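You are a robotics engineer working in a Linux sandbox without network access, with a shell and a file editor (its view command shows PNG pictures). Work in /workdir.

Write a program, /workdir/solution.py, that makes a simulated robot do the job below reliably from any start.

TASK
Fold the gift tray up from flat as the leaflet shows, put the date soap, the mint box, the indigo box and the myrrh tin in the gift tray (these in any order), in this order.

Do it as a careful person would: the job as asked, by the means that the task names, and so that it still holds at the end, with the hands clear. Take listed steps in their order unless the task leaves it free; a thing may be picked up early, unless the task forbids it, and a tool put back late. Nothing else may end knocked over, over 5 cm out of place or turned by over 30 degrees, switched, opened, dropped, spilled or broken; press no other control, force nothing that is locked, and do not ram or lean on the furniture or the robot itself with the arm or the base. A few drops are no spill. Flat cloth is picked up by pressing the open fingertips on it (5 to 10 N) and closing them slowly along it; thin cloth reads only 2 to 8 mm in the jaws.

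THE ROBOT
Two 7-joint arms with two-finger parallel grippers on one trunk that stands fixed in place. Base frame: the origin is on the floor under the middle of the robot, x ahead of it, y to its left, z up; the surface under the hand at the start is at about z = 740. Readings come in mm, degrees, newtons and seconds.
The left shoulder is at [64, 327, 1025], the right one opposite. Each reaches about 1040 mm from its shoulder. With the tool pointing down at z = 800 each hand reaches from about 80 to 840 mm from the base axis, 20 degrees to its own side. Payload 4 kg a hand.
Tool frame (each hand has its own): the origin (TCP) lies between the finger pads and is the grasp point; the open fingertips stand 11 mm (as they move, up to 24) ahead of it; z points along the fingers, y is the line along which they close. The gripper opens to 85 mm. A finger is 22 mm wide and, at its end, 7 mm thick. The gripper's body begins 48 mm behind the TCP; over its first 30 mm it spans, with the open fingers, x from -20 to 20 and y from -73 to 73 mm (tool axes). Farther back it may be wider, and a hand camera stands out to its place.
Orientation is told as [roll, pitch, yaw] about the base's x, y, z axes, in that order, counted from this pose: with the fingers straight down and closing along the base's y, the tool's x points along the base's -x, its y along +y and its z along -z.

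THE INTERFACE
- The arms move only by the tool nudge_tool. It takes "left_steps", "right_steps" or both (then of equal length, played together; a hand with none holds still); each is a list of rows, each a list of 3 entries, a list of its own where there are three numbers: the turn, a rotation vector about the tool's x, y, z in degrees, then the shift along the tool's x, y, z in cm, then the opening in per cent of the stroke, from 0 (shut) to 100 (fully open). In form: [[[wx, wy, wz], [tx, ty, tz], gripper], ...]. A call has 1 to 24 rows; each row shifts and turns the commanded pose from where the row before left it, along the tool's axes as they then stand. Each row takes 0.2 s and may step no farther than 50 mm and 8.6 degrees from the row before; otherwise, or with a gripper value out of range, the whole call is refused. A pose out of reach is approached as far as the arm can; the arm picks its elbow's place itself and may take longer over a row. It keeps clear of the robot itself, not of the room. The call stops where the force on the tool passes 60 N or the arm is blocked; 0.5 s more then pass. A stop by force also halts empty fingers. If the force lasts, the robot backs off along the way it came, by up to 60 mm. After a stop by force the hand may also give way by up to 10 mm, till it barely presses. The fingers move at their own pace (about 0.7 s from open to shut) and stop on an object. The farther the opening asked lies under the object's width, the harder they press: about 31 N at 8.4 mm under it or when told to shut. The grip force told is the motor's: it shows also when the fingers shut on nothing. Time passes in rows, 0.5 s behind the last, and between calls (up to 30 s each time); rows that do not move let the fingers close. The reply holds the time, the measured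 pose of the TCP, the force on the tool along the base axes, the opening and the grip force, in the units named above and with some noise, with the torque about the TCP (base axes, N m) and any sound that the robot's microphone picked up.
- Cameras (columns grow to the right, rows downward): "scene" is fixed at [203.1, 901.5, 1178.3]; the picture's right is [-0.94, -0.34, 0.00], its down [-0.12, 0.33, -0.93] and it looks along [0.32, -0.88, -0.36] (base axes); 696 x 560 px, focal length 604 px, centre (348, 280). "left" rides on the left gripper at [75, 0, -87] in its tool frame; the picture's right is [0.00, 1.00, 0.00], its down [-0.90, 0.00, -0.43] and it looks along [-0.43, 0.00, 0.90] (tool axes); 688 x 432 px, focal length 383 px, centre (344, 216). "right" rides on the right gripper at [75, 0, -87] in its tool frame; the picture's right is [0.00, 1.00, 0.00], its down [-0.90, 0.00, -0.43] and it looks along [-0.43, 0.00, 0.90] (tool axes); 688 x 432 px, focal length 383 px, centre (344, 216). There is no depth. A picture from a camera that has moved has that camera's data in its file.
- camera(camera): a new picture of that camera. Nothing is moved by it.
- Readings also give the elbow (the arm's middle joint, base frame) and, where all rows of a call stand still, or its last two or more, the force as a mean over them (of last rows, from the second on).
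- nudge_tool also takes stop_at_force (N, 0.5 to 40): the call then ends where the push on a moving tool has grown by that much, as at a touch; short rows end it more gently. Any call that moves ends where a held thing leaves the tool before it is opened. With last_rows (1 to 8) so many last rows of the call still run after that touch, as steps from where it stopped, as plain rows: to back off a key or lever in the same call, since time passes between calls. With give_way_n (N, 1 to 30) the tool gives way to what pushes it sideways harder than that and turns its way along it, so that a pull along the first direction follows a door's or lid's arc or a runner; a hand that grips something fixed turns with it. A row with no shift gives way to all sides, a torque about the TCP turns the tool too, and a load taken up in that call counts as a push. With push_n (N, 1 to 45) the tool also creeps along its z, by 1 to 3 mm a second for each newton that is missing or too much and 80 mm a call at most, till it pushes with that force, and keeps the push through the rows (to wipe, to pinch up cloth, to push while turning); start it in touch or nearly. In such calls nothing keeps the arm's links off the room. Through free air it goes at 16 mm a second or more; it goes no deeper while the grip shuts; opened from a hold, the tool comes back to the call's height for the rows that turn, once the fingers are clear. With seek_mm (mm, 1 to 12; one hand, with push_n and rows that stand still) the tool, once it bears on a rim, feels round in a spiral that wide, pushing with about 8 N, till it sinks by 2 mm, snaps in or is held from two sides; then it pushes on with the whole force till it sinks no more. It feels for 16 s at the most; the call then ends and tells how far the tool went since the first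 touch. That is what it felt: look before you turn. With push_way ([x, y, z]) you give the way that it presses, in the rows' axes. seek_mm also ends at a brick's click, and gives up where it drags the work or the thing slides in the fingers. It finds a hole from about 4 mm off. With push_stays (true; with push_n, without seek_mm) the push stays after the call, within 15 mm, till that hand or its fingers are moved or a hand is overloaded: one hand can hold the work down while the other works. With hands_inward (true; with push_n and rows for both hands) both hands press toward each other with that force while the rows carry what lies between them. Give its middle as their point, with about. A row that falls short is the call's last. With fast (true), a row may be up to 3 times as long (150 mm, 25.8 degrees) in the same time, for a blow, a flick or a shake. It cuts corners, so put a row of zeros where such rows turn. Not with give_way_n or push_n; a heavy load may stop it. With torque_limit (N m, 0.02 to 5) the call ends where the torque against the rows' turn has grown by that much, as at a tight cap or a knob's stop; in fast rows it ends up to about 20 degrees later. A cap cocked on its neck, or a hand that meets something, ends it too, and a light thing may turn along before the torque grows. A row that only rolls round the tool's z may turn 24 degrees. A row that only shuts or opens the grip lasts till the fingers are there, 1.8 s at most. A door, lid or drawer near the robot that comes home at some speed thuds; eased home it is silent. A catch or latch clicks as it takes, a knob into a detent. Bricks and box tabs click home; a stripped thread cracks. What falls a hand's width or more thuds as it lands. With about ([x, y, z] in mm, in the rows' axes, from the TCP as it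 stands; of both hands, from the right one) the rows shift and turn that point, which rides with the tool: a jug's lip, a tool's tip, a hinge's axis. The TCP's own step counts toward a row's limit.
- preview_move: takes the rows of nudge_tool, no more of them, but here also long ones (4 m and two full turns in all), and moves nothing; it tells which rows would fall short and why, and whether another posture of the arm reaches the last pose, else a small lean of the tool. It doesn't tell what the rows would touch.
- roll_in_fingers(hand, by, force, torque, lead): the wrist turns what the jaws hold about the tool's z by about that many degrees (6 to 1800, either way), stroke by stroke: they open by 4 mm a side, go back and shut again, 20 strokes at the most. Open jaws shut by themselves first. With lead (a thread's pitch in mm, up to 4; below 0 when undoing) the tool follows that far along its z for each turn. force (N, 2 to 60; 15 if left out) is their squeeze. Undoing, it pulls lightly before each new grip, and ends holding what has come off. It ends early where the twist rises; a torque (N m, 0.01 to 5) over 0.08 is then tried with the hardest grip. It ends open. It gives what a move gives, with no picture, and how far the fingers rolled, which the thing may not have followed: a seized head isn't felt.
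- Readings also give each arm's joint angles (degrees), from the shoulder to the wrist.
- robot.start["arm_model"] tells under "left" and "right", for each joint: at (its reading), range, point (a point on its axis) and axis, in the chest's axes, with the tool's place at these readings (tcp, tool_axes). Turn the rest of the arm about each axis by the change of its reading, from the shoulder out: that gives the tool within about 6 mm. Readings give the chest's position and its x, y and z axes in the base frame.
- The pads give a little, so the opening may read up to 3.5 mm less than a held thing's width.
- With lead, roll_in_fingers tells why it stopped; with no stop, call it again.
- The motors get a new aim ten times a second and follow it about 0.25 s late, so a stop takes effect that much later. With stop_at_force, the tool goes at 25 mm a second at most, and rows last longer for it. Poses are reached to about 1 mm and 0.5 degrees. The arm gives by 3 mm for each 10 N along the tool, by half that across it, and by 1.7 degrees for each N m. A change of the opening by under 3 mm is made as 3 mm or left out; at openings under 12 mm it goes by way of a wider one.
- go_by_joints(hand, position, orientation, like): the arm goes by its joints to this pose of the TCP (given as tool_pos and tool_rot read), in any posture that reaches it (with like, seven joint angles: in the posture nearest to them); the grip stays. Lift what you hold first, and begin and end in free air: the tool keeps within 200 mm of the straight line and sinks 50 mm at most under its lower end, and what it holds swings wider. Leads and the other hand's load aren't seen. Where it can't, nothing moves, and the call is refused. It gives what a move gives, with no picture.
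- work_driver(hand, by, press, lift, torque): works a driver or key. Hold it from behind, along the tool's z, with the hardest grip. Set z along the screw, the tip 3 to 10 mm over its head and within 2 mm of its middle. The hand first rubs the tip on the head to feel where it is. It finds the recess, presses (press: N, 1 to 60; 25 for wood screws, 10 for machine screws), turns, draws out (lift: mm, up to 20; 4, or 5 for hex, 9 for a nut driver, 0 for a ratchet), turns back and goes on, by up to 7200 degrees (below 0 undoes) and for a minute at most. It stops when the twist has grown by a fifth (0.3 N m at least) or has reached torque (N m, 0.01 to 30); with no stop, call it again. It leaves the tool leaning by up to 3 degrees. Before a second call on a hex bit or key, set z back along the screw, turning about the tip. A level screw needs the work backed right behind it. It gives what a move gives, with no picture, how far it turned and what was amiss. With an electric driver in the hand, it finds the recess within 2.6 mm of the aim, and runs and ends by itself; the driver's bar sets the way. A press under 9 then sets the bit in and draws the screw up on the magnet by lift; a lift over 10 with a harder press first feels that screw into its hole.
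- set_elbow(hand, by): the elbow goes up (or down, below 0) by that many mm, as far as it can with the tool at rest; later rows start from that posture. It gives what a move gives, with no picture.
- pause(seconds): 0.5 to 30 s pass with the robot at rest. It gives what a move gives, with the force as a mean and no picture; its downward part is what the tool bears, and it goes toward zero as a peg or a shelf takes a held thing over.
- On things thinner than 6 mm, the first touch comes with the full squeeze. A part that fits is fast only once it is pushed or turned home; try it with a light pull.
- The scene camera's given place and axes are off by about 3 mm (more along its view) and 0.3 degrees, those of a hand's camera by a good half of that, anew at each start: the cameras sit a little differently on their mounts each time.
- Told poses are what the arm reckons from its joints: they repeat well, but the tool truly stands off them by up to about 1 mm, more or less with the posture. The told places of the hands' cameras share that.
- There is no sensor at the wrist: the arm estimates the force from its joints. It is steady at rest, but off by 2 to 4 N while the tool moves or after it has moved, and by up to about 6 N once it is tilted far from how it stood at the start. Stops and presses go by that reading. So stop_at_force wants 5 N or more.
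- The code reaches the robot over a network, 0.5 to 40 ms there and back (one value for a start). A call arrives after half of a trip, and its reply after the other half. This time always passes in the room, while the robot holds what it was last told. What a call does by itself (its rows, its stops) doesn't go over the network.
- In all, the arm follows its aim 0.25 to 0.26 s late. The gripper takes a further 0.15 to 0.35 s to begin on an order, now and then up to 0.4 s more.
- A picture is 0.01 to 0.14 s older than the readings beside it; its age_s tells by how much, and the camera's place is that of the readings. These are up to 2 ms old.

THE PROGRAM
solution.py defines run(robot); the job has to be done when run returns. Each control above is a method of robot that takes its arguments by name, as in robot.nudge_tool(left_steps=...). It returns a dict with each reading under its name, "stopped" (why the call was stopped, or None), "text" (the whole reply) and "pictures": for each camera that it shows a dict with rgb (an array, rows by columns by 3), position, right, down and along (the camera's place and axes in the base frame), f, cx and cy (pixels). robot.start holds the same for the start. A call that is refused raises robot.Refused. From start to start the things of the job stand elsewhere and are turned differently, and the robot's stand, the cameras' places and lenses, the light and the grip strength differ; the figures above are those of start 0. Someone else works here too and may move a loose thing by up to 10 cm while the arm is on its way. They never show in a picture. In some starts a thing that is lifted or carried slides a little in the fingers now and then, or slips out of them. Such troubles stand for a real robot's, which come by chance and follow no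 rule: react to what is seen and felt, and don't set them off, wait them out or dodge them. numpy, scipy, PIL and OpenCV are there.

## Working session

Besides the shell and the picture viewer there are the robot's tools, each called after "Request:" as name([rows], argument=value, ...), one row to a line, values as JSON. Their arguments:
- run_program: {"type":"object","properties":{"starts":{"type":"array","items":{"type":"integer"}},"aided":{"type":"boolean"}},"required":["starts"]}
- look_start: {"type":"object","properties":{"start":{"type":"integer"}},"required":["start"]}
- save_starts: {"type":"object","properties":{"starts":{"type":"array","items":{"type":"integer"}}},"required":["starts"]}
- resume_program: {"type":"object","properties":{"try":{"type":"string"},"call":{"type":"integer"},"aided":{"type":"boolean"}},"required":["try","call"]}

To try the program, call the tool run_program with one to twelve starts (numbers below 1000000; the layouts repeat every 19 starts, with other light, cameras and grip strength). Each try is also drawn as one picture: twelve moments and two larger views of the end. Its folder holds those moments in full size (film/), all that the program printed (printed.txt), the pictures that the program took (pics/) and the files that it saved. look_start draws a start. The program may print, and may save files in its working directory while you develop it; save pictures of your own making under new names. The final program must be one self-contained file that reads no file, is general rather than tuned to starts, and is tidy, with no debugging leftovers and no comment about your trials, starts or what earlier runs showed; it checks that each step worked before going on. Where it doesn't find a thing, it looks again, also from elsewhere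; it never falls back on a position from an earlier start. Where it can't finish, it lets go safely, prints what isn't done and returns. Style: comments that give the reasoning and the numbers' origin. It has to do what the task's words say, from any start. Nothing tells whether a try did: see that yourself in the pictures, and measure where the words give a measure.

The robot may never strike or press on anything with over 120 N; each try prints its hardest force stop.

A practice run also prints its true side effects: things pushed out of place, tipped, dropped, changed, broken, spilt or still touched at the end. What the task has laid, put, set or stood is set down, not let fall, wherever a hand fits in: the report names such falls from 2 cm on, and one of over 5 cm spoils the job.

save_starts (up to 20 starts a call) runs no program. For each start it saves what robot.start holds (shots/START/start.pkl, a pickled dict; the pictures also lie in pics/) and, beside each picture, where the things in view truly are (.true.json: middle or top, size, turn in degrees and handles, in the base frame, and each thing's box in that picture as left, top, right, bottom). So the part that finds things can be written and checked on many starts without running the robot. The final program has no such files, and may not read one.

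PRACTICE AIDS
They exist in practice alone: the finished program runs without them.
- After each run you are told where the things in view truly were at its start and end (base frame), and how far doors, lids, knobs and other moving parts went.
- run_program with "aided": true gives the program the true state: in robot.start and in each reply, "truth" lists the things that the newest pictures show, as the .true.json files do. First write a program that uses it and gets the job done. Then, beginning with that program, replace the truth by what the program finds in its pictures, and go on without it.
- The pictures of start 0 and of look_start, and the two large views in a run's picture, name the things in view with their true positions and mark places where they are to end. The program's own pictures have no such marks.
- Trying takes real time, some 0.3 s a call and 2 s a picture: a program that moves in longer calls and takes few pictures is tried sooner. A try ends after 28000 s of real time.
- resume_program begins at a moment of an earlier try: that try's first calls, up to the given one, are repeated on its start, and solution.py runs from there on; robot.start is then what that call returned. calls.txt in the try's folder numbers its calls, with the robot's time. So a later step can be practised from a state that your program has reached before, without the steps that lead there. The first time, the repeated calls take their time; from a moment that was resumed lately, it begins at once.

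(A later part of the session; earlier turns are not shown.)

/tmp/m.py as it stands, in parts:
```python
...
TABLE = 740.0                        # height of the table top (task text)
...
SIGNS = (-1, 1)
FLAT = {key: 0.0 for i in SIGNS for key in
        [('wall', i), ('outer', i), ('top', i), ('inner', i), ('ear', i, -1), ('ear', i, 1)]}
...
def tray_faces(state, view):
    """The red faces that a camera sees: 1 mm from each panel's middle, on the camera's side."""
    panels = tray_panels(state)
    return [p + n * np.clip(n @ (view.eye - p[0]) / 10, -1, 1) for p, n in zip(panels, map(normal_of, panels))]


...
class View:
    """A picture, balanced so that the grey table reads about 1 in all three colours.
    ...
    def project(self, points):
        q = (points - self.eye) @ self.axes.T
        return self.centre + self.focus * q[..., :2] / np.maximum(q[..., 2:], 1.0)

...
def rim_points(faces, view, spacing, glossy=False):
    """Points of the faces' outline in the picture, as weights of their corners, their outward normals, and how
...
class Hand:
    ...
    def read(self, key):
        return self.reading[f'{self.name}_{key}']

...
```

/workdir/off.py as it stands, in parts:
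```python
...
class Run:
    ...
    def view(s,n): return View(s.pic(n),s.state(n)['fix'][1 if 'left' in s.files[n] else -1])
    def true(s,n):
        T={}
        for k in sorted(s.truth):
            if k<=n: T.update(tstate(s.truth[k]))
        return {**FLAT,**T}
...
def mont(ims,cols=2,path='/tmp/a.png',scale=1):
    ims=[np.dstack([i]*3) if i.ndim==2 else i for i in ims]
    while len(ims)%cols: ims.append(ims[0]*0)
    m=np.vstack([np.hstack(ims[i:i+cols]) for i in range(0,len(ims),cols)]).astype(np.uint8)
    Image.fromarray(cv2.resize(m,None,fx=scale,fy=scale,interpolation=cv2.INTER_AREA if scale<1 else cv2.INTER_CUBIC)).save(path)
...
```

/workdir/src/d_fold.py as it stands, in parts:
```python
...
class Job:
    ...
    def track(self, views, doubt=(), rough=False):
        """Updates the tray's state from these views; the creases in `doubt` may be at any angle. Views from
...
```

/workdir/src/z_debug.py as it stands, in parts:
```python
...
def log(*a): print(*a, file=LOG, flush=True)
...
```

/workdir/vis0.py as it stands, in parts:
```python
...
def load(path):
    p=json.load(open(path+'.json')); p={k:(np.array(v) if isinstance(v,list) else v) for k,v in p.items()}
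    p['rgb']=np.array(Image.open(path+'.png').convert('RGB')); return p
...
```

```bash
cd /workdir && cp solution_v2.py solution.py; grep calibrated runs/057_start94/log.txt; tac runs/057_start94/log.txt | awk '{print} /pressed/{exit}' | tac | grep -v "every row\|survey" | sed -E 's/ (o|t|i)[-+]=[^ ]*//g; s/ e[-+][-+]=[^ ]*//g' | head -24 | cut -c1-150
```

```text
[86 118s] calibrated x=471.4/472 y=2.2/1 yaw=1.2/1 0.97 [0.38, -2.46, -0.37, -0.02, 0.02, -0.0] [1.11, -0.22, -0.51, 0.09, 0.03, 0.04] [366.7   0.  740. ] 0.89
[360 677s] pressed 2 | x=466 y=1 yaw=2 | F [0 1 2] [-3 -3 20]
[365 681s] track w-=89/89 w+=90/90 x=466.7/466 y=0.6/1 yaw=1.8/2 q=0.97 e=0.5,0.3
[371 688s] track w-=83 w+=100 x=475.5/466 y=1.3/1 yaw=1.7/2 q=0.89 e=0.3,0.3
[374 692s] close look date soap [439.4 362.  137.5] [439.0, 362.0, 757.0] -42.0 0 [47.5  0. ]
[377 697s] gripped date soap 55 54.7 19.8 | x=466 y=1 yaw=2 w-=89 w+=90 | F [ 0  2 -1] [0 1 0]
   STOP 378 stopped in row 3 (left hand): the held thing left the tool; the commanded pose is now the measured one
[379 700s] trouble pack the date soap the left hand was stopped: stopped in row 3 (left hand): the held thing left the tool; the commanded pose is now
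[386 708s] track w-=83 w+=100 x=475.4/466 y=1.3/1 yaw=1.6/2 q=0.88 e=0.3,0.3
[389 711s] close look date soap [439.  362.5 139. ] [438.0, 363.0, 757.0] -41.0 0 [48.7  0. ]
[392 717s] gripped date soap 55 55.1 20.2 | x=466 y=1 yaw=2 w-=89 w+=90 | F [0 0 0] [ 1 -1 -1]
[395 721s] track w-=88/89 w+=91/90 x=466.8/466 y=1.1/1 yaw=1.8/2 q=0.95 e=0.2,0.2
[398 726s] set down 0.1 55.1 20.1 | x=466 y=1 yaw=2 w+=90 w-=89 | F [ 1 -1  0] [ 1 -1 -1]
[402 730s] track w-=89/89 w+=90/90 x=467.0/466 y=1.1/1 yaw=1.9/2 q=1.00 e=0.8,0.3
[402 730s] close look date soap [497.5  43.3  91.8] [498.0, 44.0, 759.0] -88.0 0 [0 0]
[406 734s] track w-=83 w+=100 x=475.5/466 y=1.3/1 yaw=1.7/2 q=0.88 e=0.3,0.3
[409 738s] close look mint box [626.7 361.7  -5.9] [627.0, 362.0, 762.0] 174.0 0 [-5.4  0. ]
[412 744s] gripped mint box 42 41.0 16.3 | x=466 y=1 yaw=2 w+=90 w-=89 | F [0 2 0] [ 1 -1 -1]
[415 749s] track w-=88/89 w+=91/90 x=467.0/466 y=0.9/1 yaw=1.7/2 q=0.80 e=0.3,0.2
[418 754s] set down -0.5 41.0 16.1 | x=466 y=1 yaw=2 w-=89 w+=90 | F [0 1 1] [ 1 -1 -1]
[422 759s] track w-=89/89 w+=90/90 x=467.2/466 y=0.1/1 yaw=1.9/2 q=1.00 e=0.8,0.3
[422 759s] close look mint box [434.9  40.4   1.5] [434.0, 42.0, 764.0] -178.0 0 [0 0]
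[426 763s] track w-=84 w+=100 x=475.7/466 y=1.4/1 yaw=1.7/2 q=0.85 e=0.3,0.3
[429 766s] close look indigo box [ 589.4 -295.7  124.6] [590.0, -299.0, 755.0] -54.0 0 [-54.4   0. ]
[432 774s] gripped indigo box 40 39.2 16.3 | x=466 y=1 yaw=2 w+=90 w-=89 | F [ 1  1 -2] [1 0 1]
```

```bash
cd /workdir && cat > /tmp/r.py <<'E'
exec(open('/workdir/off.py').read())
def V(n):
    f=glob.glob(f'/workdir/runs/056_start94/pics/{n}_*.png')[0]; d=json.load(open(f[:-3]+'json')); d['rgb']=np.array(Image.open(f).convert('RGB'))
    return View(d,np.array([0.38,-2.46,-0.37,-0.02,0.02,0] if 'left' in f else [1.11,-0.22,-0.51,0.09,0.03,0.04]))
print('true 484 1 2')
for w,x0 in ((89.3,484),(90.0,484),(90.0,496),(90.0,472),(90.0,504)):
    J=Job.__new__(Job); J.tray={**{k:90.0 for k in FLAT},('wall',1):w,('wall',-1):w,'x':x0,'y':1,'yaw':2}; out=[]
    J.note=lambda t,s,q,e:out.append(f"fit {s['x']:.1f} w{s['wall',-1]:.0f}/{s['wall',1]:.0f} q{q:.2f}")
    for ns in ([431],[436,437],[451,452],[462],[477,478],[487]) if x0==484 else ([462],[487]):
        J.track([V(n) for n in ns],rough=len(ns)>1); out[-1]=f"{ns[0]}: {out[-1]} ->{J.tray['x']:.0f}"
    print(w,x0,' | '.join(out))
E
python /tmp/r.py
```

```text
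true 484 1 2
89.3 484 431: fit 484.0 w90/90 q0.96 ->484 | 436: fit 495.0 w83/101 q0.82 ->495 | 451: fit 495.1 w81/102 q0.78 ->495 | 462: fit 496.9 w77/102 q0.96 ->497 | 477: fit 494.9 w81/102 q0.84 ->497 | 487: fit 496.1 w78/102 q0.97 ->496
90.0 484 431: fit 483.8 w90/90 q0.97 ->484 | 436: fit 495.3 w90/90 q0.75 ->495 | 451: fit 495.4 w90/90 q0.74 ->495 | 462: fit 497.9 w90/90 q0.64 ->498 | 477: fit 495.2 w90/90 q0.79 ->498 | 487: fit 497.2 w90/90 q0.64 ->497
90.0 496 462: fit 497.9 w90/90 q0.66 ->498 | 487: fit 497.3 w90/90 q0.64 ->497Traceback (most recent call last):
  File "/tmp/r.py", line 10, in <module>
    J.track([V(n) for n in ns],rough=len(ns)>1); out[-1]=f"{ns[0]}: {out[-1]} ->{J.tray['x']:.0f}"
    ~~~~~~~^^^^^^^^^^^^^^^^^^^^^^^^^^^^^^^^^^^^
  File "/tmp/m.py", line 684, in track
    raise Trouble('the tray is not to be seen')
Trouble: the tray is not to be seen
```

```bash
cd /workdir && cat > /tmp/r2.py <<'E'
exec(open('/tmp/r.py').read().split("print('true")[0])
ims=[]
for n,box in ((436,(20,190,260,340)),(437,(450,190,690,340)),(462,(0,60,592,430))):
    v=V(n); f=glob.glob(f'/workdir/runs/056_start94/pics/{n}_*.png')[0]; rgb=np.array(Image.open(f).convert('RGB'))
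    for base in (rgb,np.dstack([np.uint8(np.clip(np.nan_to_num(v.rim,nan=-1.2)*100+128,0,255))]*3)):
        s=480/(box[2]-box[0]); im=cv2.resize(base[box[1]:box[3],box[0]:box[2]],(480,300),interpolation=cv2.INTER_CUBIC)
        for x,col in ((484,(0,255,0)),(495.5,(0,255,255))) if base is rgb else ():
            F=tray_faces({**{k:90.0 for k in FLAT},'x':x,'y':1,'yaw':2},v); w,_,_=rim_points(F,v,6)
            for p in (v.project(w@np.vstack(F))+0.5-box[:2])*s: cv2.circle(im,tuple(int(c) for c in p),1,col,-1)
        ims.append(im)
mont(ims[::2]+ims[1::2],3)
E
python /tmp/r2.py
```

```text
(no output)
```

View /tmp/a.png

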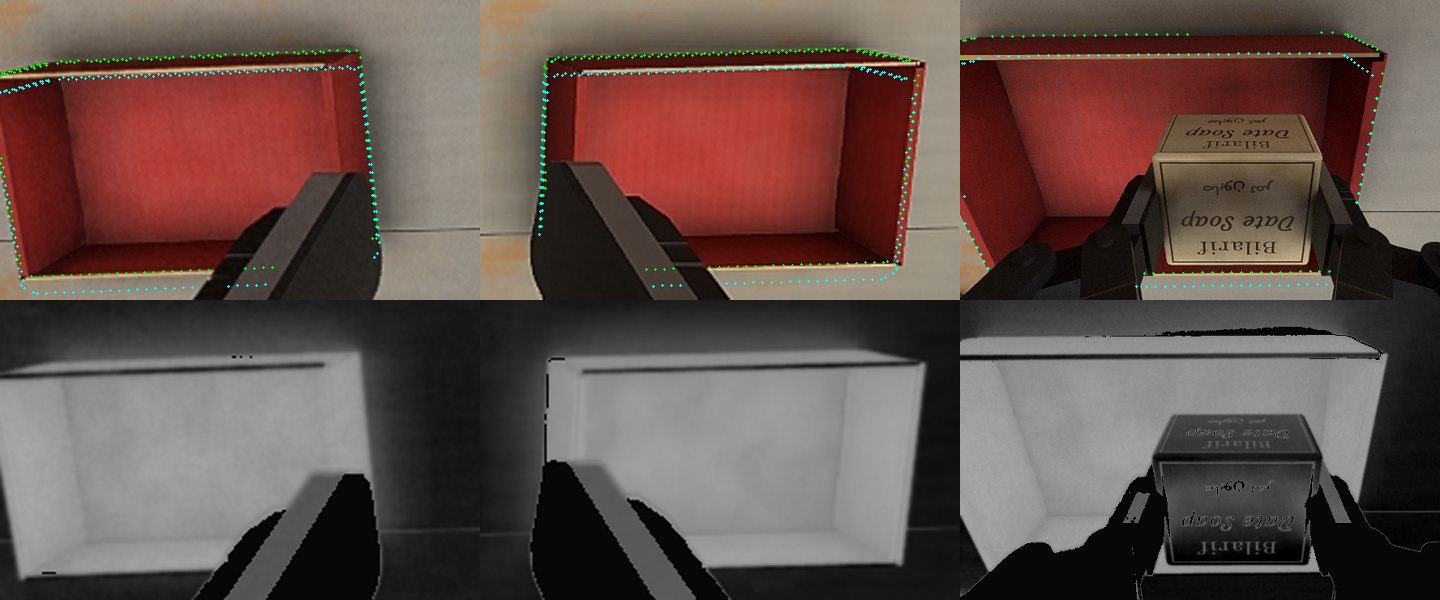

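```bash
cd /workdir && cat > reg.py <<'E'
# regression of the tray fit on recorded aided pictures: closing kernel k, start offset dx
exec(open('/workdir/off.py').read())
res={}
for name in sys.argv[1:]:
    R=Run(name); ns=sorted(R.files); log=open(R.dir+'/log.txt').read()
    tr=[int(m) for m in re.findall(r'^\[(\d+) \d+s\] track',log,re.M)]; cal=int(re.search(r'\[(\d+) \d+s\] calibrated',log)[1])
    for n in [n for n in tr if n>cal and n in R.files]:
        use=[n-1,n] if n-1 in R.files else [n]; views=[R.view(m) for m in use]; T=R.true(n)
        G={k:(v if isinstance(k,str) else 0.0 if abs(v)<1 else v) for k,v in T.items()}
        for e in SIGNS:
            if T['inner',e]>75 and T['outer',e]>80: G.update({k:90.0 for k in FLAT if k[0]=='wall' or k[-1]==e})
        kind='far' if len(use)>1 else 'hand' if views[0].eye[2]<TABLE+230 else 'look'
        for k in (1,5,9):
            for v in views:
                ink=np.where(v.clear,v.red-v.rgb[...,1],-1).astype(np.float32)
                v.rim=np.where(v.clear,cv2.morphologyEx(ink,cv2.MORPH_CLOSE,np.ones((k,k))),np.nan)
            for dx in (0,12,-12):
                J=Job.__new__(Job); J.tray={**G,'x':G['x']+dx}; q=[]; J.note=lambda t,s,sh,e:q.append(sh)
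                try: J.track(views); e=np.hypot(J.tray['x']-T['x'],J.tray['y']-T['y']); w=max(abs(J.tray['wall',s]-T['wall',s]) for s in SIGNS)
                except Trouble: e=w=np.nan
                res.setdefault((kind,dx,k),[]).append((e,w,q[0]))
pickle.dump(res,open(f'/tmp/reg_{sys.argv[1]}.pkl','wb'))
E
cat > /tmp/regsum.py <<'E'
import pickle,glob,numpy as np
res={}
for f in glob.glob('/tmp/reg_*.pkl'):
    for k,v in pickle.load(open(f,'rb')).items(): res.setdefault(k,[]).extend(v)
for k in sorted(res):
    e,w,q=np.array(res[k]).T; print(k,len(e),f'err med {np.nanmedian(e):.1f} p95 {np.nanpercentile(e,95):.1f} max {np.nanmax(e):.1f} >5:{(e>5).sum()} lost {np.isnan(e).sum()} wall p95 {np.nanpercentile(w,95):.1f} q p5 {np.percentile(q,5):.2f}')
E
rm -f /tmp/reg_*.pkl; export OMP_NUM_THREADS=1; time (python reg.py 057_start94 053_start14 046_start47 & python reg.py 053_start18 054_start30 045_start42; wait); python /tmp/regsum.py
```

```text
('far', -12, 1) 90 err med 1.5 p95 8.4 max 9.8 >5:7 lost 0 wall p95 2.9 q p5 0.81
('far', -12, 5) 90 err med 0.9 p95 2.5 max 4.5 >5:0 lost 0 wall p95 2.9 q p5 0.78
('far', -12, 9) 90 err med 0.9 p95 2.5 max 4.6 >5:0 lost 0 wall p95 2.9 q p5 0.78
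('far', 0, 1) 90 err med 1.6 p95 8.4 max 12.3 >5:7 lost 0 wall p95 3.0 q p5 0.80
('far', 0, 5) 90 err med 0.9 p95 2.5 max 4.6 >5:0 lost 0 wall p95 2.9 q p5 0.78
('far', 0, 9) 90 err med 0.9 p95 2.4 max 4.6 >5:0 lost 0 wall p95 2.9 q p5 0.78
('far', 12, 1) 90 err med 1.6 p95 8.4 max 12.3 >5:9 lost 0 wall p95 3.3 q p5 0.81
('far', 12, 5) 90 err med 0.9 p95 2.5 max 4.7 >5:0 lost 0 wall p95 2.9 q p5 0.78
('far', 12, 9) 90 err med 0.9 p95 2.5 max 4.7 >5:0 lost 0 wall p95 2.9 q p5 0.78
('hand', -12, 1) 25 err med 0.6 p95 2.3 max 2.4 >5:0 lost 2 wall p95 0.8 q p5 0.52
('hand', -12, 5) 25 err med 0.6 p95 2.3 max 2.4 >5:0 lost 2 wall p95 0.8 q p5 0.55
('hand', -12, 9) 25 err med 0.6 p95 2.3 max 2.4 >5:0 lost 2 wall p95 0.8 q p5 0.54
('hand', 0, 1) 25 err med 0.6 p95 2.2 max 2.4 >5:0 lost 0 wall p95 0.8 q p5 0.69
('hand', 0, 5) 25 err med 0.6 p95 2.1 max 2.4 >5:0 lost 0 wall p95 0.8 q p5 0.67
('hand', 0, 9) 25 err med 0.6 p95 2.3 max 2.4 >5:0 lost 0 wall p95 0.8 q p5 0.64
('hand', 12, 1) 25 err med 0.8 p95 18.0 max 119.5 >5:4 lost 0 wall p95 0.8 q p5 0.60
('hand', 12, 5) 25 err med 0.8 p95 17.6 max 18.2 >5:4 lost 0 wall p95 0.8 q p5 0.59
('hand', 12, 9) 25 err med 0.6 p95 2.4 max 119.4 >5:1 lost 2 wall p95 0.8 q p5 0.56
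('look', -12, 1) 193 err med 1.0 p95 2.6 max 3.4 >5:0 lost 1 wall p95 2.9 q p5 0.88
('look', -12, 5) 193 err med 1.0 p95 2.5 max 4.3 >5:0 lost 0 wall p95 2.9 q p5 0.89
('look', -12, 9) 193 err med 1.0 p95 2.5 max 4.6 >5:0 lost 0 wall p95 2.9 q p5 0.89
('look', 0, 1) 193 err med 1.0 p95 2.3 max 3.3 >5:0 lost 0 wall p95 2.9 q p5 0.88
('look', 0, 5) 193 err med 1.0 p95 2.4 max 3.2 >5:0 lost 0 wall p95 2.9 q p5 0.89
('look', 0, 9) 193 err med 1.0 p95 2.4 max 3.2 >5:0 lost 0 wall p95 2.9 q p5 0.88
('look', 12, 1) 193 err med 1.0 p95 2.5 max 4.8 >5:0 lost 0 wall p95 2.9 q p5 0.88
('look', 12, 5) 193 err med 0.9 p95 2.4 max 4.4 >5:0 lost 0 wall p95 2.9 q p5 0.89
('look', 12, 9) 193 err med 1.0 p95 2.4 max 4.5 >5:0 lost 0 wall p95 2.9 q p5 0.88
real	2m34.528s
user	4m44.892s
sys	0m0.455s
```

```bash
cd /workdir && cat src/b_vision.py
```

```text
# ---------------------------------------------------------------- shapes
# A thing's state is a dict: x, y and yaw, and for the tray the angle of every crease
# (0 = flat, 90 = folded). `side` is -1 for the long wall nearer the robot and +1 for the
# farther one; `end` is -1 for the right end and +1 for the left one.

SIGNS = (-1, 1)
FLAT = {key: 0.0 for i in SIGNS for key in
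        [('wall', i), ('outer', i), ('top', i), ('inner', i), ('ear', i, -1), ('ear', i, 1)]}

# The blank's measures in mm: half the floor, and the panels' lengths from crease to crease or edge.
HALF_A, HALF_B = 66.0, 105.7
WALL, OUTER, TOP, INNER = 52.0, 52.3, 4.7, 50.0
EAR_HINGE = 103.4
EAR = ((50.7, 0), (48, 37), (34.7, 61.6), (6, 61.6), (1.7, 57), (1.7, 0))   # (height, length)
OVER_WALLS = WALL + 14      # how high things are carried: a load may slide down a little in the fingers

# The things to pack: length, width and height in mm.
SOAP, MINT, INDIGO, TIN = 'date soap', 'mint box', 'indigo box', 'myrrh tin'
SIZES = {SOAP: (55, 50, 34), MINT: (52, 42, 44), INDIGO: (50, 40, 30), TIN: (50, 50, 32)}


def frame_of(state):
    return Frame(state['x'], state['y'], state['yaw'])


def tray_panels(state):
    """The corners of the card's panels, in the middle of its 2 mm of thickness."""
    panels = [[(a * HALF_A, b * HALF_B, 1) for a, b in ((-1, -1), (1, -1), (1, 1), (-1, 1))]]
    for side in SIGNS:
        foot, angle = np.array([side * HALF_A, 0, 1]), state['wall', side]
        up = side * cos(angle) * X + sin(angle) * Z
        inward = -side * sin(angle) * X + cos(angle) * Z
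        panels.append([foot + h * up + e * EAR_HINGE * Y for h, e in ((0, -1), (WALL, -1), (WALL, 1), (0, 1))])
        for end in SIGNS:
            angle = state['ear', side, end]
            along = end * cos(angle) * Y + sin(angle) * inward
            panels.append([foot + end * EAR_HINGE * Y + h * up + r * along for h, r in EAR])
    for end in SIGNS:
        hinge, slope = np.array([0, end * HALF_B, 1]), 0
        for part, length, near, far in (('outer', OUTER, 67, 67), ('top', TOP, 64, 64), ('inner', INNER, 64, 61)):
            slope += state[part, end]
            edge = hinge + length * (end * cos(slope) * Y + sin(slope) * Z)
            panels.append([hinge - near * X, edge - far * X, edge + far * X, hinge + near * X])
            hinge = edge
    frame = frame_of(state)
    return [frame.world(corners) for corners in panels]


def normal_of(face):
    normal = np.cross(face[1] - face[0], face[-1] - face[0])
    return normal / np.linalg.norm(normal)


def tray_faces(state, view):
    """The red faces that a camera sees: 1 mm from each panel's middle, on the camera's side."""
    panels = tray_panels(state)
    return [p + n * np.clip(n @ (view.eye - p[0]) / 10, -1, 1) for p, n in zip(panels, map(normal_of, panels))]


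def stances(name):
    """The item's length, width and height as it stands, and as it may lie after a fall."""
    length, width, height = SIZES[name]
    return list(dict.fromkeys([(length, width, height), (length, height, width), (width, height, length)]))


def is_round(item):
    return item['size'] == SIZES[TIN]


def item_faces(name, item):
    """A box or (the standing tin) a prism of 12 sides. Of the bright things only the top stands out;
    a tin on its side is widest at half its height."""
    length, width, height = item['size']
    if is_round(item):
        plan = [(0.51 * width * cos(t), 0.51 * width * sin(t)) for t in range(0, 360, 30)]
    else:
        plan = [(a * length / 2, b * width / 2) for a, b in ((-1, -1), (1, -1), (1, 1), (-1, 1))]
        height /= 2 if name == TIN else 1
    top, foot = (frame_of(item).world([(a, b, item['z'] + h) for a, b in plan]) for h in (height, 0))
    sides = [np.array([top[i - 1], top[i], foot[i], foot[i - 1]]) for i in range(len(plan))]
    return [top] if name in (SOAP, TIN) else [top] + sides


# ---------------------------------------------------------------- seeing

class View:
    """A picture, balanced so that the grey table reads about 1 in all three colours.

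    `fix` is the camera's mounting error: a shift (mm) and a turn (degrees) in its own axes."""

    def __init__(self, picture, fix=np.zeros(6)):
        self.told = np.array(picture['position'], float), np.array([picture[k] for k in ('right', 'down', 'along')])
        self.focus, self.centre = picture['f'], np.array([picture['cx'], picture['cy']]) - 0.5
        self.mount(fix)
        rgb = cv2.GaussianBlur(picture['rgb'].astype(np.float32), (0, 0), 0.8)
        pixels = rgb[::4, ::4].reshape(-1, 3)
        grey = pixels[(pixels.min(1) > 0.62 * pixels.max(1)) & (pixels.max(1) > 65)]
        level = np.float32(np.median(grey, 0) if len(grey) > 100 else [128] * 3)
        self.rgb = np.minimum(rgb / level, 255 / level.max())      # burnt-out white stays white
        self.bright = self.rgb.max(2)
        r, g, b = np.moveaxis(self.rgb, 2, 0)
        # Red, but not the orange of the table's stains or of the floor, which gives about 0.
        self.red = np.minimum(r - g, r - 2 * g + b)
        # 0 where the black fingers hide the view; card in shade is as dark, but still red.
        self.clear = np.float32((self.bright > 0.4) | (self.red > 0.4 * self.bright + 0.02))
        # Card is high in this, whether lit or in shade; the table is low.
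        self.rim = np.where(self.clear, self.red - g, np.nan)

    def mount(self, fix):
        eye, axes = self.told
        self.eye, self.axes = eye + fix[:3] @ axes, Rotation.from_rotvec(fix[3:], degrees=True).as_matrix() @ axes

    def project(self, points):
        q = (points - self.eye) @ self.axes.T
        return self.centre + self.focus * q[..., :2] / np.maximum(q[..., 2:], 1.0)

    @staticmethod
    def at(image, pixels):
        """The image's values at these pixels; NaN outside it."""
        return map_coordinates(image, [pixels[..., 1], pixels[..., 0]], order=1, cval=np.nan)

    def plan(self, image, corner, size, height, step):
        """The image as a map of the level plane at that height: rows along x, columns along y."""
        x, y = np.meshgrid(*(c + np.arange(0, s, step) for c, s in zip(corner, size)), indexing='ij')
        return self.at(image, self.project(np.dstack([x, y, np.full(x.shape, TABLE + height)])))

    def card(self):
        """+1 where the picture is red, -1 where it is not, 0 where something black hides the view."""
        return np.clip((self.red / (self.bright + 0.05) - 0.27) * 10, -1, 1) * self.clear

    def hues(self):
        """How green, blue and yellow each pixel is; logarithms, so that shade does not count."""
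        r, g, b = np.moveaxis(np.log(self.rgb + 0.1), 2, 0)
        lit = np.clip(self.bright * 8 - 1.6, 0, 1)
        return {MINT: lit * (g - np.maximum(r, b - 0.1)), INDIGO: lit * (b - np.maximum(r, g)),
                TIN: lit * (np.minimum(r, g) - b)}

    def ink(self, name):
        """An image in which the item is higher than the table. Glare may bleach the tin's lid, and the
        soap is nearly grey, but both tops are brighter than the table."""
        if name in (MINT, INDIGO):
            return np.clip(self.hues()[name], 0.015, 0.12) * 3
        light = np.log(np.maximum(self.rgb[..., :2].mean(2), 0.5))
        return light + 0.3 * np.clip(self.hues()[TIN], 0, 0.8) if name == TIN else light


def silhouette(polygons, size):
    image = np.zeros(size, np.float32)
    for corners in polygons:
        cv2.fillPoly(image, [np.round(np.clip(corners, -4e3, 4e3) * 8).astype(np.int32)], 1.0, shift=3)
    return image


def rim_points(faces, view, spacing, glossy=False):
    """Points of the faces' outline in the picture, as weights of their corners, their outward normals, and how
    many there would be if nothing hid them. A glossy face seen at under 20 degrees only mirrors the table."""
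    corners, pixels = np.vstack(faces), [view.project(face) for face in faces]
    weights, normals, first = [], [], 0
    for face, uv in zip(faces, pixels):
        ray = view.eye - face[0]
        grazed = glossy and abs(normal_of(face) @ ray) < sin(20) * np.linalg.norm(ray)
        for i in range(0 if grazed else len(face)):
            j = (i + 1) % len(face)
            du, dv = uv[j] - uv[i]
            normal = np.array([dv, -du]) / max(np.hypot(du, dv), 1e-6)
            count = int(np.linalg.norm(face[j] - face[i]) / spacing) * (np.hypot(du, dv) > 4)
            for t in np.arange(1, count + 1) / (count + 1):
                weights.append(np.bincount([first + i, first + j], [1 - t, t], len(corners)))
                normals.append(normal * np.sign(normal @ (uv[i] - uv.mean(0))))
        first += len(face)
    weights, normals = np.reshape(weights, (-1, len(corners))), np.reshape(normals, (-1, 2))
    cover, uv = silhouette(pixels, view.red.shape), view.project(weights @ corners)
    outer = ~(view.at(cover, uv + 2.5 * normals) + view.at(cover, uv + 5 * normals) > 0)
    lit = view.at(view.clear, uv + 4 * normals) > 0.5      # in the picture, and not behind a finger
    return weights[outer & lit], normals[outer & lit], outer.sum()


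def find_edges(view, ink, uv, normals, reach, least):
    """Along each normal, the place where the ink falls most steeply, and whether it falls by `least`."""
    steps = np.arange(-reach - 2, reach + 2.1, 0.5)
    lines = uv[:, None] + steps[:, None] * normals[:, None]
    profile = view.at(ink, lines)
    good = (profile[:, :-8] - profile[:, 8:] > least) & (view.at(view.clear, lines[:, 8:]) > 0.5)
    slope = np.nan_to_num(profile[:, 2:-6] - profile[:, 6:-2])
    best = np.argmax(np.where(good, slope, -9), 1)
    rows, k = np.arange(len(uv)), np.clip(best, 1, slope.shape[1] - 2)
    a, b, c = (slope[rows, k + d] for d in (-1, 0, 1))
    offset = steps[4:-4][k] + 0.25 * np.clip((c - a) / np.maximum(2 * b - a - c, 1e-6), -1, 1)
    return uv + offset[:, None] * normals, good[rows, best] & (best == k)


def fit_outline(inked, shape, guess, spread, least, reaches=(12, 7, 4, 3, 7), spacing=6, item=False):
    """Adjusts the entries of `guess` that `spread` names (with their expected errors) till the shape's
    outline lies on the edges in the (view, ink) pairs, sought within one reach (pixels) after another.
    Returns the state, the share of the outline that has an edge within the last reach, and the errors
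    that are left. Of an item, hidden parts count as missed."""
    def match(reach):
        matches, total = [], 0
        for view, ink in inked:
            faces = shape({**guess, **dict(zip(keys, x))}, view)
            weights, normals, count = rim_points(faces, view, spacing, glossy=item)
            targets, found = find_edges(view, ink, view.project(weights @ np.vstack(faces)), normals, reach, least)
            matches.append((view, weights[found], normals[found], targets[found]))
            total += count if item else len(weights)
        return matches, sum(len(m[1]) for m in matches) / max(total, 12)

    def misses(values, matches):
        state = {**guess, **dict(zip(keys, values))}
        return np.concatenate([((view.project(w @ np.vstack(shape(state, view))) - t) * n).sum(1)
                               for view, w, n, t in matches])
    keys, sigma = list(spread), np.array(list(spread.values()), float)
    x = start = np.array([guess[k] for k in keys], float)
    for reach in reaches[:-1]:
        matches, before = match(reach)[0], x
        miss = misses(x, matches)
        slopes = np.array([misses(x + 0.1 * e, matches) - miss for e in np.eye(len(x))]).T * 10
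        for _ in range(5):
            left = miss + slopes @ (x - before)
            # Far misses count less; and as neighbouring points err alike, each counts as 2 px uncertain.
            trust = 1 / (1 + (4 * left / reach) ** 2) / 2 ** 2
            normal = slopes.T @ (trust[:, None] * slopes) + np.diag(sigma ** -2)
            x = x - np.linalg.solve(normal, slopes.T @ (trust * left) + (x - start) / sigma ** 2)
    errors = np.sqrt(np.diag(np.linalg.inv(normal)))
    return {**guess, **dict(zip(keys, x))}, match(reaches[-1])[1], dict(zip(keys, errors))


def search_tray(views, state, radius, yaws, step=4):
    """The place within `radius` and the yaw where the tray's silhouette covers most red and least else."""
    middle, half = np.array([state['x'], state['y']]), 260
    maps = [np.nan_to_num(v.plan(v.card(), middle - radius - half, [2 * (radius + half)] * 2, 2, step)) for v in views]
    best = (-np.inf, state)
    for yaw in yaws:
        score = 0
        for view, evidence in zip(views, maps):
            cast = [view.eye + (f - view.eye) * (TABLE + 2 - view.eye[2]) / (f[:, 2:] - view.eye[2])
                    for f in tray_faces({**state, 'yaw': yaw}, view)]
            mask = silhouette([(c[:, :2] - middle + half)[:, ::-1] / step for c in cast], (2 * half // step,) * 2)
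            fringe = cv2.dilate(mask, np.ones((7, 7))) - mask
            score = score + cv2.matchTemplate(evidence, mask - fringe, cv2.TM_CCORR)
        if score.max() > best[0]:
            x, y = middle - radius + step * np.array(np.unravel_index(score.argmax(), score.shape))
            best = (score.max(), {**state, 'x': x, 'y': y, 'yaw': yaw})
    return best[1]


def scan_crease(views, state, key, angles):
    """The crease's angle that explains the red best; the expected one wins where none is clearly better."""
    def score(angle):
        return sum((evidence * silhouette([v.project(f) for f in tray_faces({**state, key: angle}, v)],
                                          evidence.shape)).sum() for v, evidence in cards)
    cards = [(v, v.card()) for v in views]
    best = max(angles, key=score)
    return best if score(best) > score(state[key]) + 250 else state[key]


def blobs(view, ink, height, edge):
    """Places on the table where the ink is higher than at all but one of eight places 48 mm around: (x, y, by)."""
    step, corner = 3, np.array([150, -750])
    unhidden = np.where(view.clear, ink, np.maximum(ink, 0))       # behind the fingers, assume table
    plan = view.plan(unhidden, corner, (800, 1500), height, step)
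    places = np.dstack(np.indices(plan.shape)) * step + corner
    core = cv2.blur(np.nan_to_num(plan, nan=-1), (9, 9))
    around = cv2.blur(np.nan_to_num(plan, nan=0), (4, 4))
    ring = np.sort([np.roll(around, (round(16 * cos(t)), round(16 * sin(t))), (0, 1)) for t in range(0, 360, 45)], 0)
    contrast = (core - ring[-2]) * ((places - edge.origin[:2]) @ edge.axes[:2, 0] > 0)
    for _ in range(8):
        peak = np.unravel_index(contrast.argmax(), contrast.shape)
        by, near = contrast[peak], np.linalg.norm(places - places[peak], axis=2)
        if by < 0.08:
            return
        yield *np.average(places[near < 25], 0, np.maximum(contrast[near < 25] - 0.7 * by, 0)), by
        contrast[near < 50] = 0


def find_item(view, name, edge, sizes, floor=0.0):
    """The item's state in this view, in one of these stances, and how sure that is (0 to 1); or (None, 0)."""
    def has_colour(guess):
        top = silhouette([view.project(item_faces(name, guess)[0])], ink.shape) > 0
        green, blue, yellow = (np.percentile(hues[k][top], 75) for k in (MINT, INDIGO, TIN))
        if max(green, blue) > 0.06:
            return name == (MINT if green > 0.06 else INDIGO)
        return (name == SOAP and yellow < 0.45) or (name == TIN and yellow > 0.15)
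    ink, hues, best = view.ink(name), view.hues(), (None, 0)
    least = 0.8 if name == SOAP else 0.7       # the leaflet's white fields match the soap on three sides
    for x, y, by in blobs(view, ink, floor + sizes[0][2] - 4, edge):
        if not has_colour(dict(x=x, y=y, z=floor, yaw=0, size=sizes[0])):
            continue
        reach = round(11 * view.focus / np.linalg.norm(view.eye - (x, y, TABLE + 30)))      # 11 mm
        for size in sizes:
            guess = dict(x=x, y=y, z=floor, size=size)
            for yaw in (0,) if is_round(guess) else range(0, 180, 30):
                item, share, _ = fit_outline([(view, ink)], lambda s, v: item_faces(name, s), dict(guess, yaw=yaw),
                                             dict(x=8, y=8, yaw=1 if is_round(guess) else 20), 0.3 * by,
                                             (reach, 7, 5, 4, 3), spacing=5, item=True)
                share -= 0.1 * (size != sizes[0])
                if share > max(best[1], least):
                    best = (item, share)
            if best[1] > 0.85:
                return best
    return best


def find_edge(views):
    """The table's front edge, as a frame at y = 0 whose a axis points into the table; None if not seen."""
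    points, start = [], PLATE + 12
    for view in views:
        # The table is the only thing here with much blue in it: the floor is brown, the card red.
        blue = view.plan(view.rgb[..., 2], (start, -420), (300, 840), 0, 1)[:, ::10]
        for y, column in zip(range(-420, 420, 10), blue.T):
            rise = np.nan_to_num(column[6:] - column[:-6])
            wide = np.convolve(column > 0.55, np.ones(14), 'valid')[6:] == 14
            hits = np.flatnonzero((rise[:len(wide)] > 0.3) & wide)
            if len(hits):
                slope = np.maximum(np.nan_to_num(np.diff(column[hits[0]:hits[0] + 11])), 1e-6) ** 2
                points.append((start + hits[0] + 0.5 + np.average(range(len(slope)), weights=slope), y))
    if len(points) < 15:
        return None
    x, y = np.transpose(points)
    slope, offset = max(((s, o) for s in np.linspace(-0.3, 0.3, 61) for o in (x - s * y)[::2]),
                        key=lambda line: (abs(x - line[0] * y - line[1]) < 3).sum())
    for _ in range(2):
        on = abs(x - slope * y - offset) < 3
        slope, offset = np.polyfit(y[on], x[on], 1)
    return Frame(offset, 0, -np.degrees(np.arctan(slope))) if on.sum() >= 15 else None


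MAP_CORNER, MAP_SIZE, MAP_STEP = np.array([160, -740]), (800, 1480), 4


def bare_table(views):
    """A map of how far each place is from anything but bare table (grey, or stained orange)."""
    bare = False
    for view in views:
        plain = (view.rgb[..., 2] > 0.45) & (view.red < 0.15) & (view.bright < 1.5)
        bare = bare | (view.plan(np.float32(plain), MAP_CORNER, MAP_SIZE, 0, MAP_STEP) > 0.5)
    return cv2.distanceTransform(cv2.medianBlur(np.uint8(bare), 3), cv2.DIST_L2, 5) * MAP_STEP
```

```bash
cd /workdir && cat src/e_pack.py
```

```text
    # ------------------------------------------------------------ carrying

    def footprint(self, name):
        return item_faces(name, self.items[name])[0]

    def gap(self, points, but):
        """How far these points are from the other items and from standing walls, at the least."""
        def distances(outline):
            return [-cv2.pointPolygonTest(np.float32(outline[:, :2]), (float(x), float(y)), True) for x, y, _ in points]
        gaps = [d for name in self.items if name != but for d in distances(self.footprint(name))]
        if self.tray['wall', 1] > 45:
            gaps += map(abs, distances(tray_panels(self.tray)[0]))
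        return min(gaps, default=np.inf)

    def best_grasp(self, name):
        """The hand, its yaw, lean and pose: square to the item, with room for the fingers, and turned and leaning
        as little as may be. A hand turns freely toward the robot's middle, but not far away from it."""
        item, ways = self.items[name], []
        hand = self.hands[1 if item['y'] > 0 else -1]
        turns = range(-90, 91, 30) if is_round(item) else [wrap(item['yaw'], 90) + t for t in (-90, 0, 90)]
        for yaw in (t for t in turns if -50 < hand.side * t < 135):
            frame, span = Frame(item['x'], item['y'], yaw), span_of(item, yaw)
            room = self.gap(frame.world([(a, b * (span / 2 + out), 0)
                                         for a in (-11, 11) for b in SIGNS for out in (2, 7, 12, 17, 22)]), name)
            cost = max(hand.side * yaw / 60, -hand.side * yaw / 30) + max(8 - room, 0)
            ways += [(cost + abs(lean) / 12, yaw, lean) for lean in range(-30, 31, 10)]
        for _, yaw, lean in sorted(ways):
            pose = grasp_pose(item, Frame(item['x'], item['y'], yaw), lean, OPEN)
            if hand.reaches(shifted(pose, -130 * pose.axes[:, 2]), pose, shifted(pose, 80 * Z)):
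                return hand, yaw, lean, pose
        raise Trouble(f'the {name} is out of reach')

    def pick(self, name):
        """Takes the item, after a last look from just above it. Returns the hand, its yaw, and a function that
        gives the hand's pose for any frame in which the item is to stand."""
        for looked in range(4):
            hand, yaw, lean, pose = self.best_grasp(name)
            self.hands[-hand.side].retire()
            before = self.items[name]
            item, _ = find_item(hand.view(shifted(pose, -130 * pose.axes[:, 2])), name, self.edge, self.sizes(name))
            self.note('close look', name, item, yaw, lean)
            if not item and not looked:
                self.survey()
                continue
            item = self.items[name] = item or before       # just seen from afar; from here a wall may hide it
            skew = 0 if is_round(item) else wrap(item['yaw'] - yaw, 90)
            if np.hypot(item['x'] - before['x'], item['y'] - before['y']) < 15 and abs(skew) < 15:
                break
        else:
            raise Trouble(f'the {name} does not stay in one place')
        yaw, span = yaw + skew, span_of(item, yaw + skew)

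        def pose_in(frame):
            # 6 mm under its width the jaws press with 12 to 25 N: enough to carry it, and no dent.
            return grasp_pose(item, frame, lean, span)._replace(opening=span - 6)
        pose = pose_in(Frame(item['x'], item['y'], yaw))._replace(opening=span + 28)
        hand.travel(shifted(pose, -55 * pose.axes[:, 2]))
        hand.feel([pose], 10)
        hand.grip(span - 6)
        self.note('gripped', name, span, hand.read('opening'), hand.read('grip_force'))
        if not hand.holds() or hand.read('opening') > span + 4.5:
            hand.grip(span + 28)
            raise Trouble(f'the {name} is not between the fingers')
        hand.carrying = True
        return hand, yaw, pose_in

    @contextmanager
    def holding(self, name):
        """Picks the item up; if there is trouble while it is still in the hand, it goes back where it stood."""
        hand = None
        try:
            hand, yaw, pose_in = self.pick(name)
            home = hand.aim
            yield hand, yaw, pose_in
        except Trouble:
            self.upset.add(name)
            if hand and hand.carrying:
                hand.wait(1)
                if hand.holds():
                    self.carry(hand, home, 80)
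                    self.set_down(hand, home)
            raise

    def carry(self, hand, pose, height):
        """Up, across at that height (by way of the table's front half, clear of the leaflet), over the place."""
        hand.sync()
        end = shifted(pose, height * Z)
        start = shifted(hand.aim, max(end.at[2] - hand.aim.at[2], 0) * Z)
        behind = max(self.edge.local(start.at)[0] - 270, 0)
        for stop in [start] + [shifted(start, -behind * self.edge.axes[:, 0])] * int(behind > 0) + [end]:
            hand.travel(stop, step=25)
            if not hand.holds():
                raise Trouble('it slipped out of the fingers')

    def set_down(self, hand, pose):
        """Lowers the item till it bears, lets go and withdraws. It may have slid down in the fingers and bear
        early; but the force is only an estimate, so such a touch counts once it repeats at the same height."""
        early = np.inf
        for _ in range(5):
            hand.follow([shifted(pose, -6 * Z)], 10, stop_at_force=6)
            before, early = early, hand.aim.at[2] - pose.at[2]
            self.note('set down', early, hand.read('opening'), hand.read('grip_force'))
            if early < 5 or before - early < 3 or not hand.holds():
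                break
        if not hand.holds():
            raise Trouble('it slipped out of the fingers')
        if early > 24:
            raise Trouble('it came down on something')
        hand.carrying = False
        hand.grip(pose.opening + 20)
        hand.rise()

    def zone(self, goal):
        """The distance from all that the way to the goal and the folding sweep over, as a map of the table."""
        parts, way = [], self.slide_way(goal)
        for a, b in zip(way, way[1:]):
            for t in np.linspace(0, 1, 12):
                x, y, _ = a.origin + t * (b.origin - a.origin)
                parts += tray_panels(dict(self.tray, x=x, y=y, yaw=a.yaw + t * wrap(b.yaw - a.yaw)))
        for site in (goal, self.inner_site()):
            # Half sizes: the flaps; the fingers that roll them; those at the ears; those at the long walls.
            for a, b in ((70, 215), (45, 295), (122, 168), (155, 75)):
                parts.append(site.world([(-a, -b, 0), (a, -b, 0), (a, b, 0), (-a, b, 0)]))
        swept = silhouette([(p[:, :2] - MAP_CORNER)[:, ::-1] / MAP_STEP for p in parts], self.bare.shape)
        return cv2.distanceTransform(np.uint8(swept == 0), cv2.DIST_L2, 5) * MAP_STEP

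    def free_spot(self, name, zone):
        """The nearest bare place outside the zone, with room for the fingers and within easy reach."""
        here = frame_of(self.items[name]).origin
        shoulder = self.hands[1 if here[1] > 0 else -1].shoulder
        cells = np.argwhere((zone > 65) & (self.bare > 55))[::3] * MAP_STEP + MAP_CORNER
        for spot in sorted((np.append(c, TABLE) for c in cells), key=lambda spot: np.linalg.norm(spot - here)):
            if 55 < self.edge.local(spot)[0] < 300 and 290 < np.linalg.norm((spot - shoulder)[:2]) < 640 \
                    and self.gap([spot], name) > 85:
                yield spot

    def make_room(self, goal):
        """Sets aside the items that stand in the way."""
        zone = self.zone(goal)
        for name in list(self.items):
            outline = np.vstack([self.footprint(name), self.footprint(name).mean(0)])
            if map_coordinates(zone, ((outline[:, :2] - MAP_CORNER) / MAP_STEP).T, order=1, mode='nearest').min() > 12:
                continue
            with self.holding(name) as (hand, yaw, pose_in):
                spot = next((s for s in self.free_spot(name, zone) if hand.reaches(pose_in(Frame(*s[:2], yaw)))), None)
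                if spot is None:
                    raise Trouble(f'there is no free place for the {name}')
                pose, way = pose_in(Frame(*spot[:2], yaw)), np.linspace(hand.aim.at, spot, 30)
                crowded = self.gap(way, name) < 55 or self.tray['wall', 1] > 9
                self.carry(hand, pose, OVER_WALLS if crowded else 15)
                self.set_down(hand, pose)
            self.items[name].update(x=spot[0], y=spot[1])
            self.survey()

    # ------------------------------------------------------------ packing

    def inside(self, name):
        """Whether the item is seen standing in the tray, from above or, if need be, from two more places."""
        for side, b in ((1, 0), (-1, -60), (1, 60)):
            self.hands[-side].retire()
            view = self.hands[side].view(camera_pose(self.frame.world((-10, b, 330)), 20, self.edge.yaw))
            self.track([view])
            item, _ = find_item(view, name, self.edge, self.sizes(name), floor=2)
            self.note('close look', name, item, 0, 0)
            # Its middle must be off the walls (the double end walls are 5 mm thicker) by half its least width.
            if item and (abs(self.frame.local(frame_of(item).origin)[:2]) < (HALF_A - 16, HALF_B - 21)).all():
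                return True
        return False

    def put_in(self, name):
        """Two rows of two: 62 mm apart across the tray and 84 mm along it, where the fingers need room."""
        free = [slot for slot in ((31, 42), (-31, 42), (31, -42), (-31, -42)) if slot not in self.packed.values()]
        with self.holding(name) as (hand, _, pose_in):
            slot = max(free, key=lambda s: hand.side * s[1])

            def place(a, b):
                return shifted(pose_in(Frame(*self.frame.world((a, b, 0))[:2], self.tray['yaw'])), 2 * Z)
            # The tray may have been moved meanwhile; from over the near row the camera sees its rim.
            self.carry(hand, place(-31, slot[1]), OVER_WALLS)
            self.track([hand.view()])
            self.carry(hand, place(*slot), OVER_WALLS)
            self.set_down(hand, place(*slot))
        self.packed[name] = slot
        del self.items[name]

    def pack(self, name):
        if name not in self.packed:
            self.put_in(name)
        if not self.inside(name):
            del self.packed[name]
            raise Trouble(f'the {name} is not in the tray')

    # ------------------------------------------------------------ the whole

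    def to_edge(self):
        self.slide(self.edge_site(), 8)
        self.rest()
        self.calibrate()

    def steps(self):
        """The leaflet's order: long walls, ears, end flaps. Each step skips what it finds done."""
        ends = ((-1, 'right'), (1, 'left'))
        return ([('bring the blank to the table\'s edge', self.to_edge),
                 ('raise the far wall off the table', self.start_wall, 1),
                 ('fold the near wall', self.fold_wall, -1), ('fold the far wall', self.fold_wall, 1)]
                + [(f'fold the {word} ears', self.fold_ears, end) for end, word in ends]
                + [(f'close the {word} end', self.close_end, end) for end, word in ends]
                + [(f'{verb} the {name}', self.pack, name) for verb in ('pack', 'check') for name in SIZES])

    def attempt(self, what, step, *args):
        """Looks around and does the step; after trouble the hands let go, and it begins anew from what is seen."""
        for _ in range(5):
            try:
                self.survey()
                step(*args)
                self.doubt = []
                return True
            except (Trouble, self.robot.Refused) as trouble:
                print(f'{what}: {trouble}')
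                self.note('trouble', what, trouble)
                # The hand that presses the card down goes last.
                for hand in sorted(self.hands.values(), key=lambda h: abs(h.read('contact_force')[2])):
                    hand.let_go()
        return False


def run(robot):
    job = Job(robot)
    todo = job.steps()
    while todo and job.attempt(*todo[0]):
        todo.pop(0)
    with suppress(Trouble, robot.Refused):
        job.rest()
    print('Not done: ' + '; '.join(step[0] for step in todo) if todo else 'The tray is folded and packed.')
```

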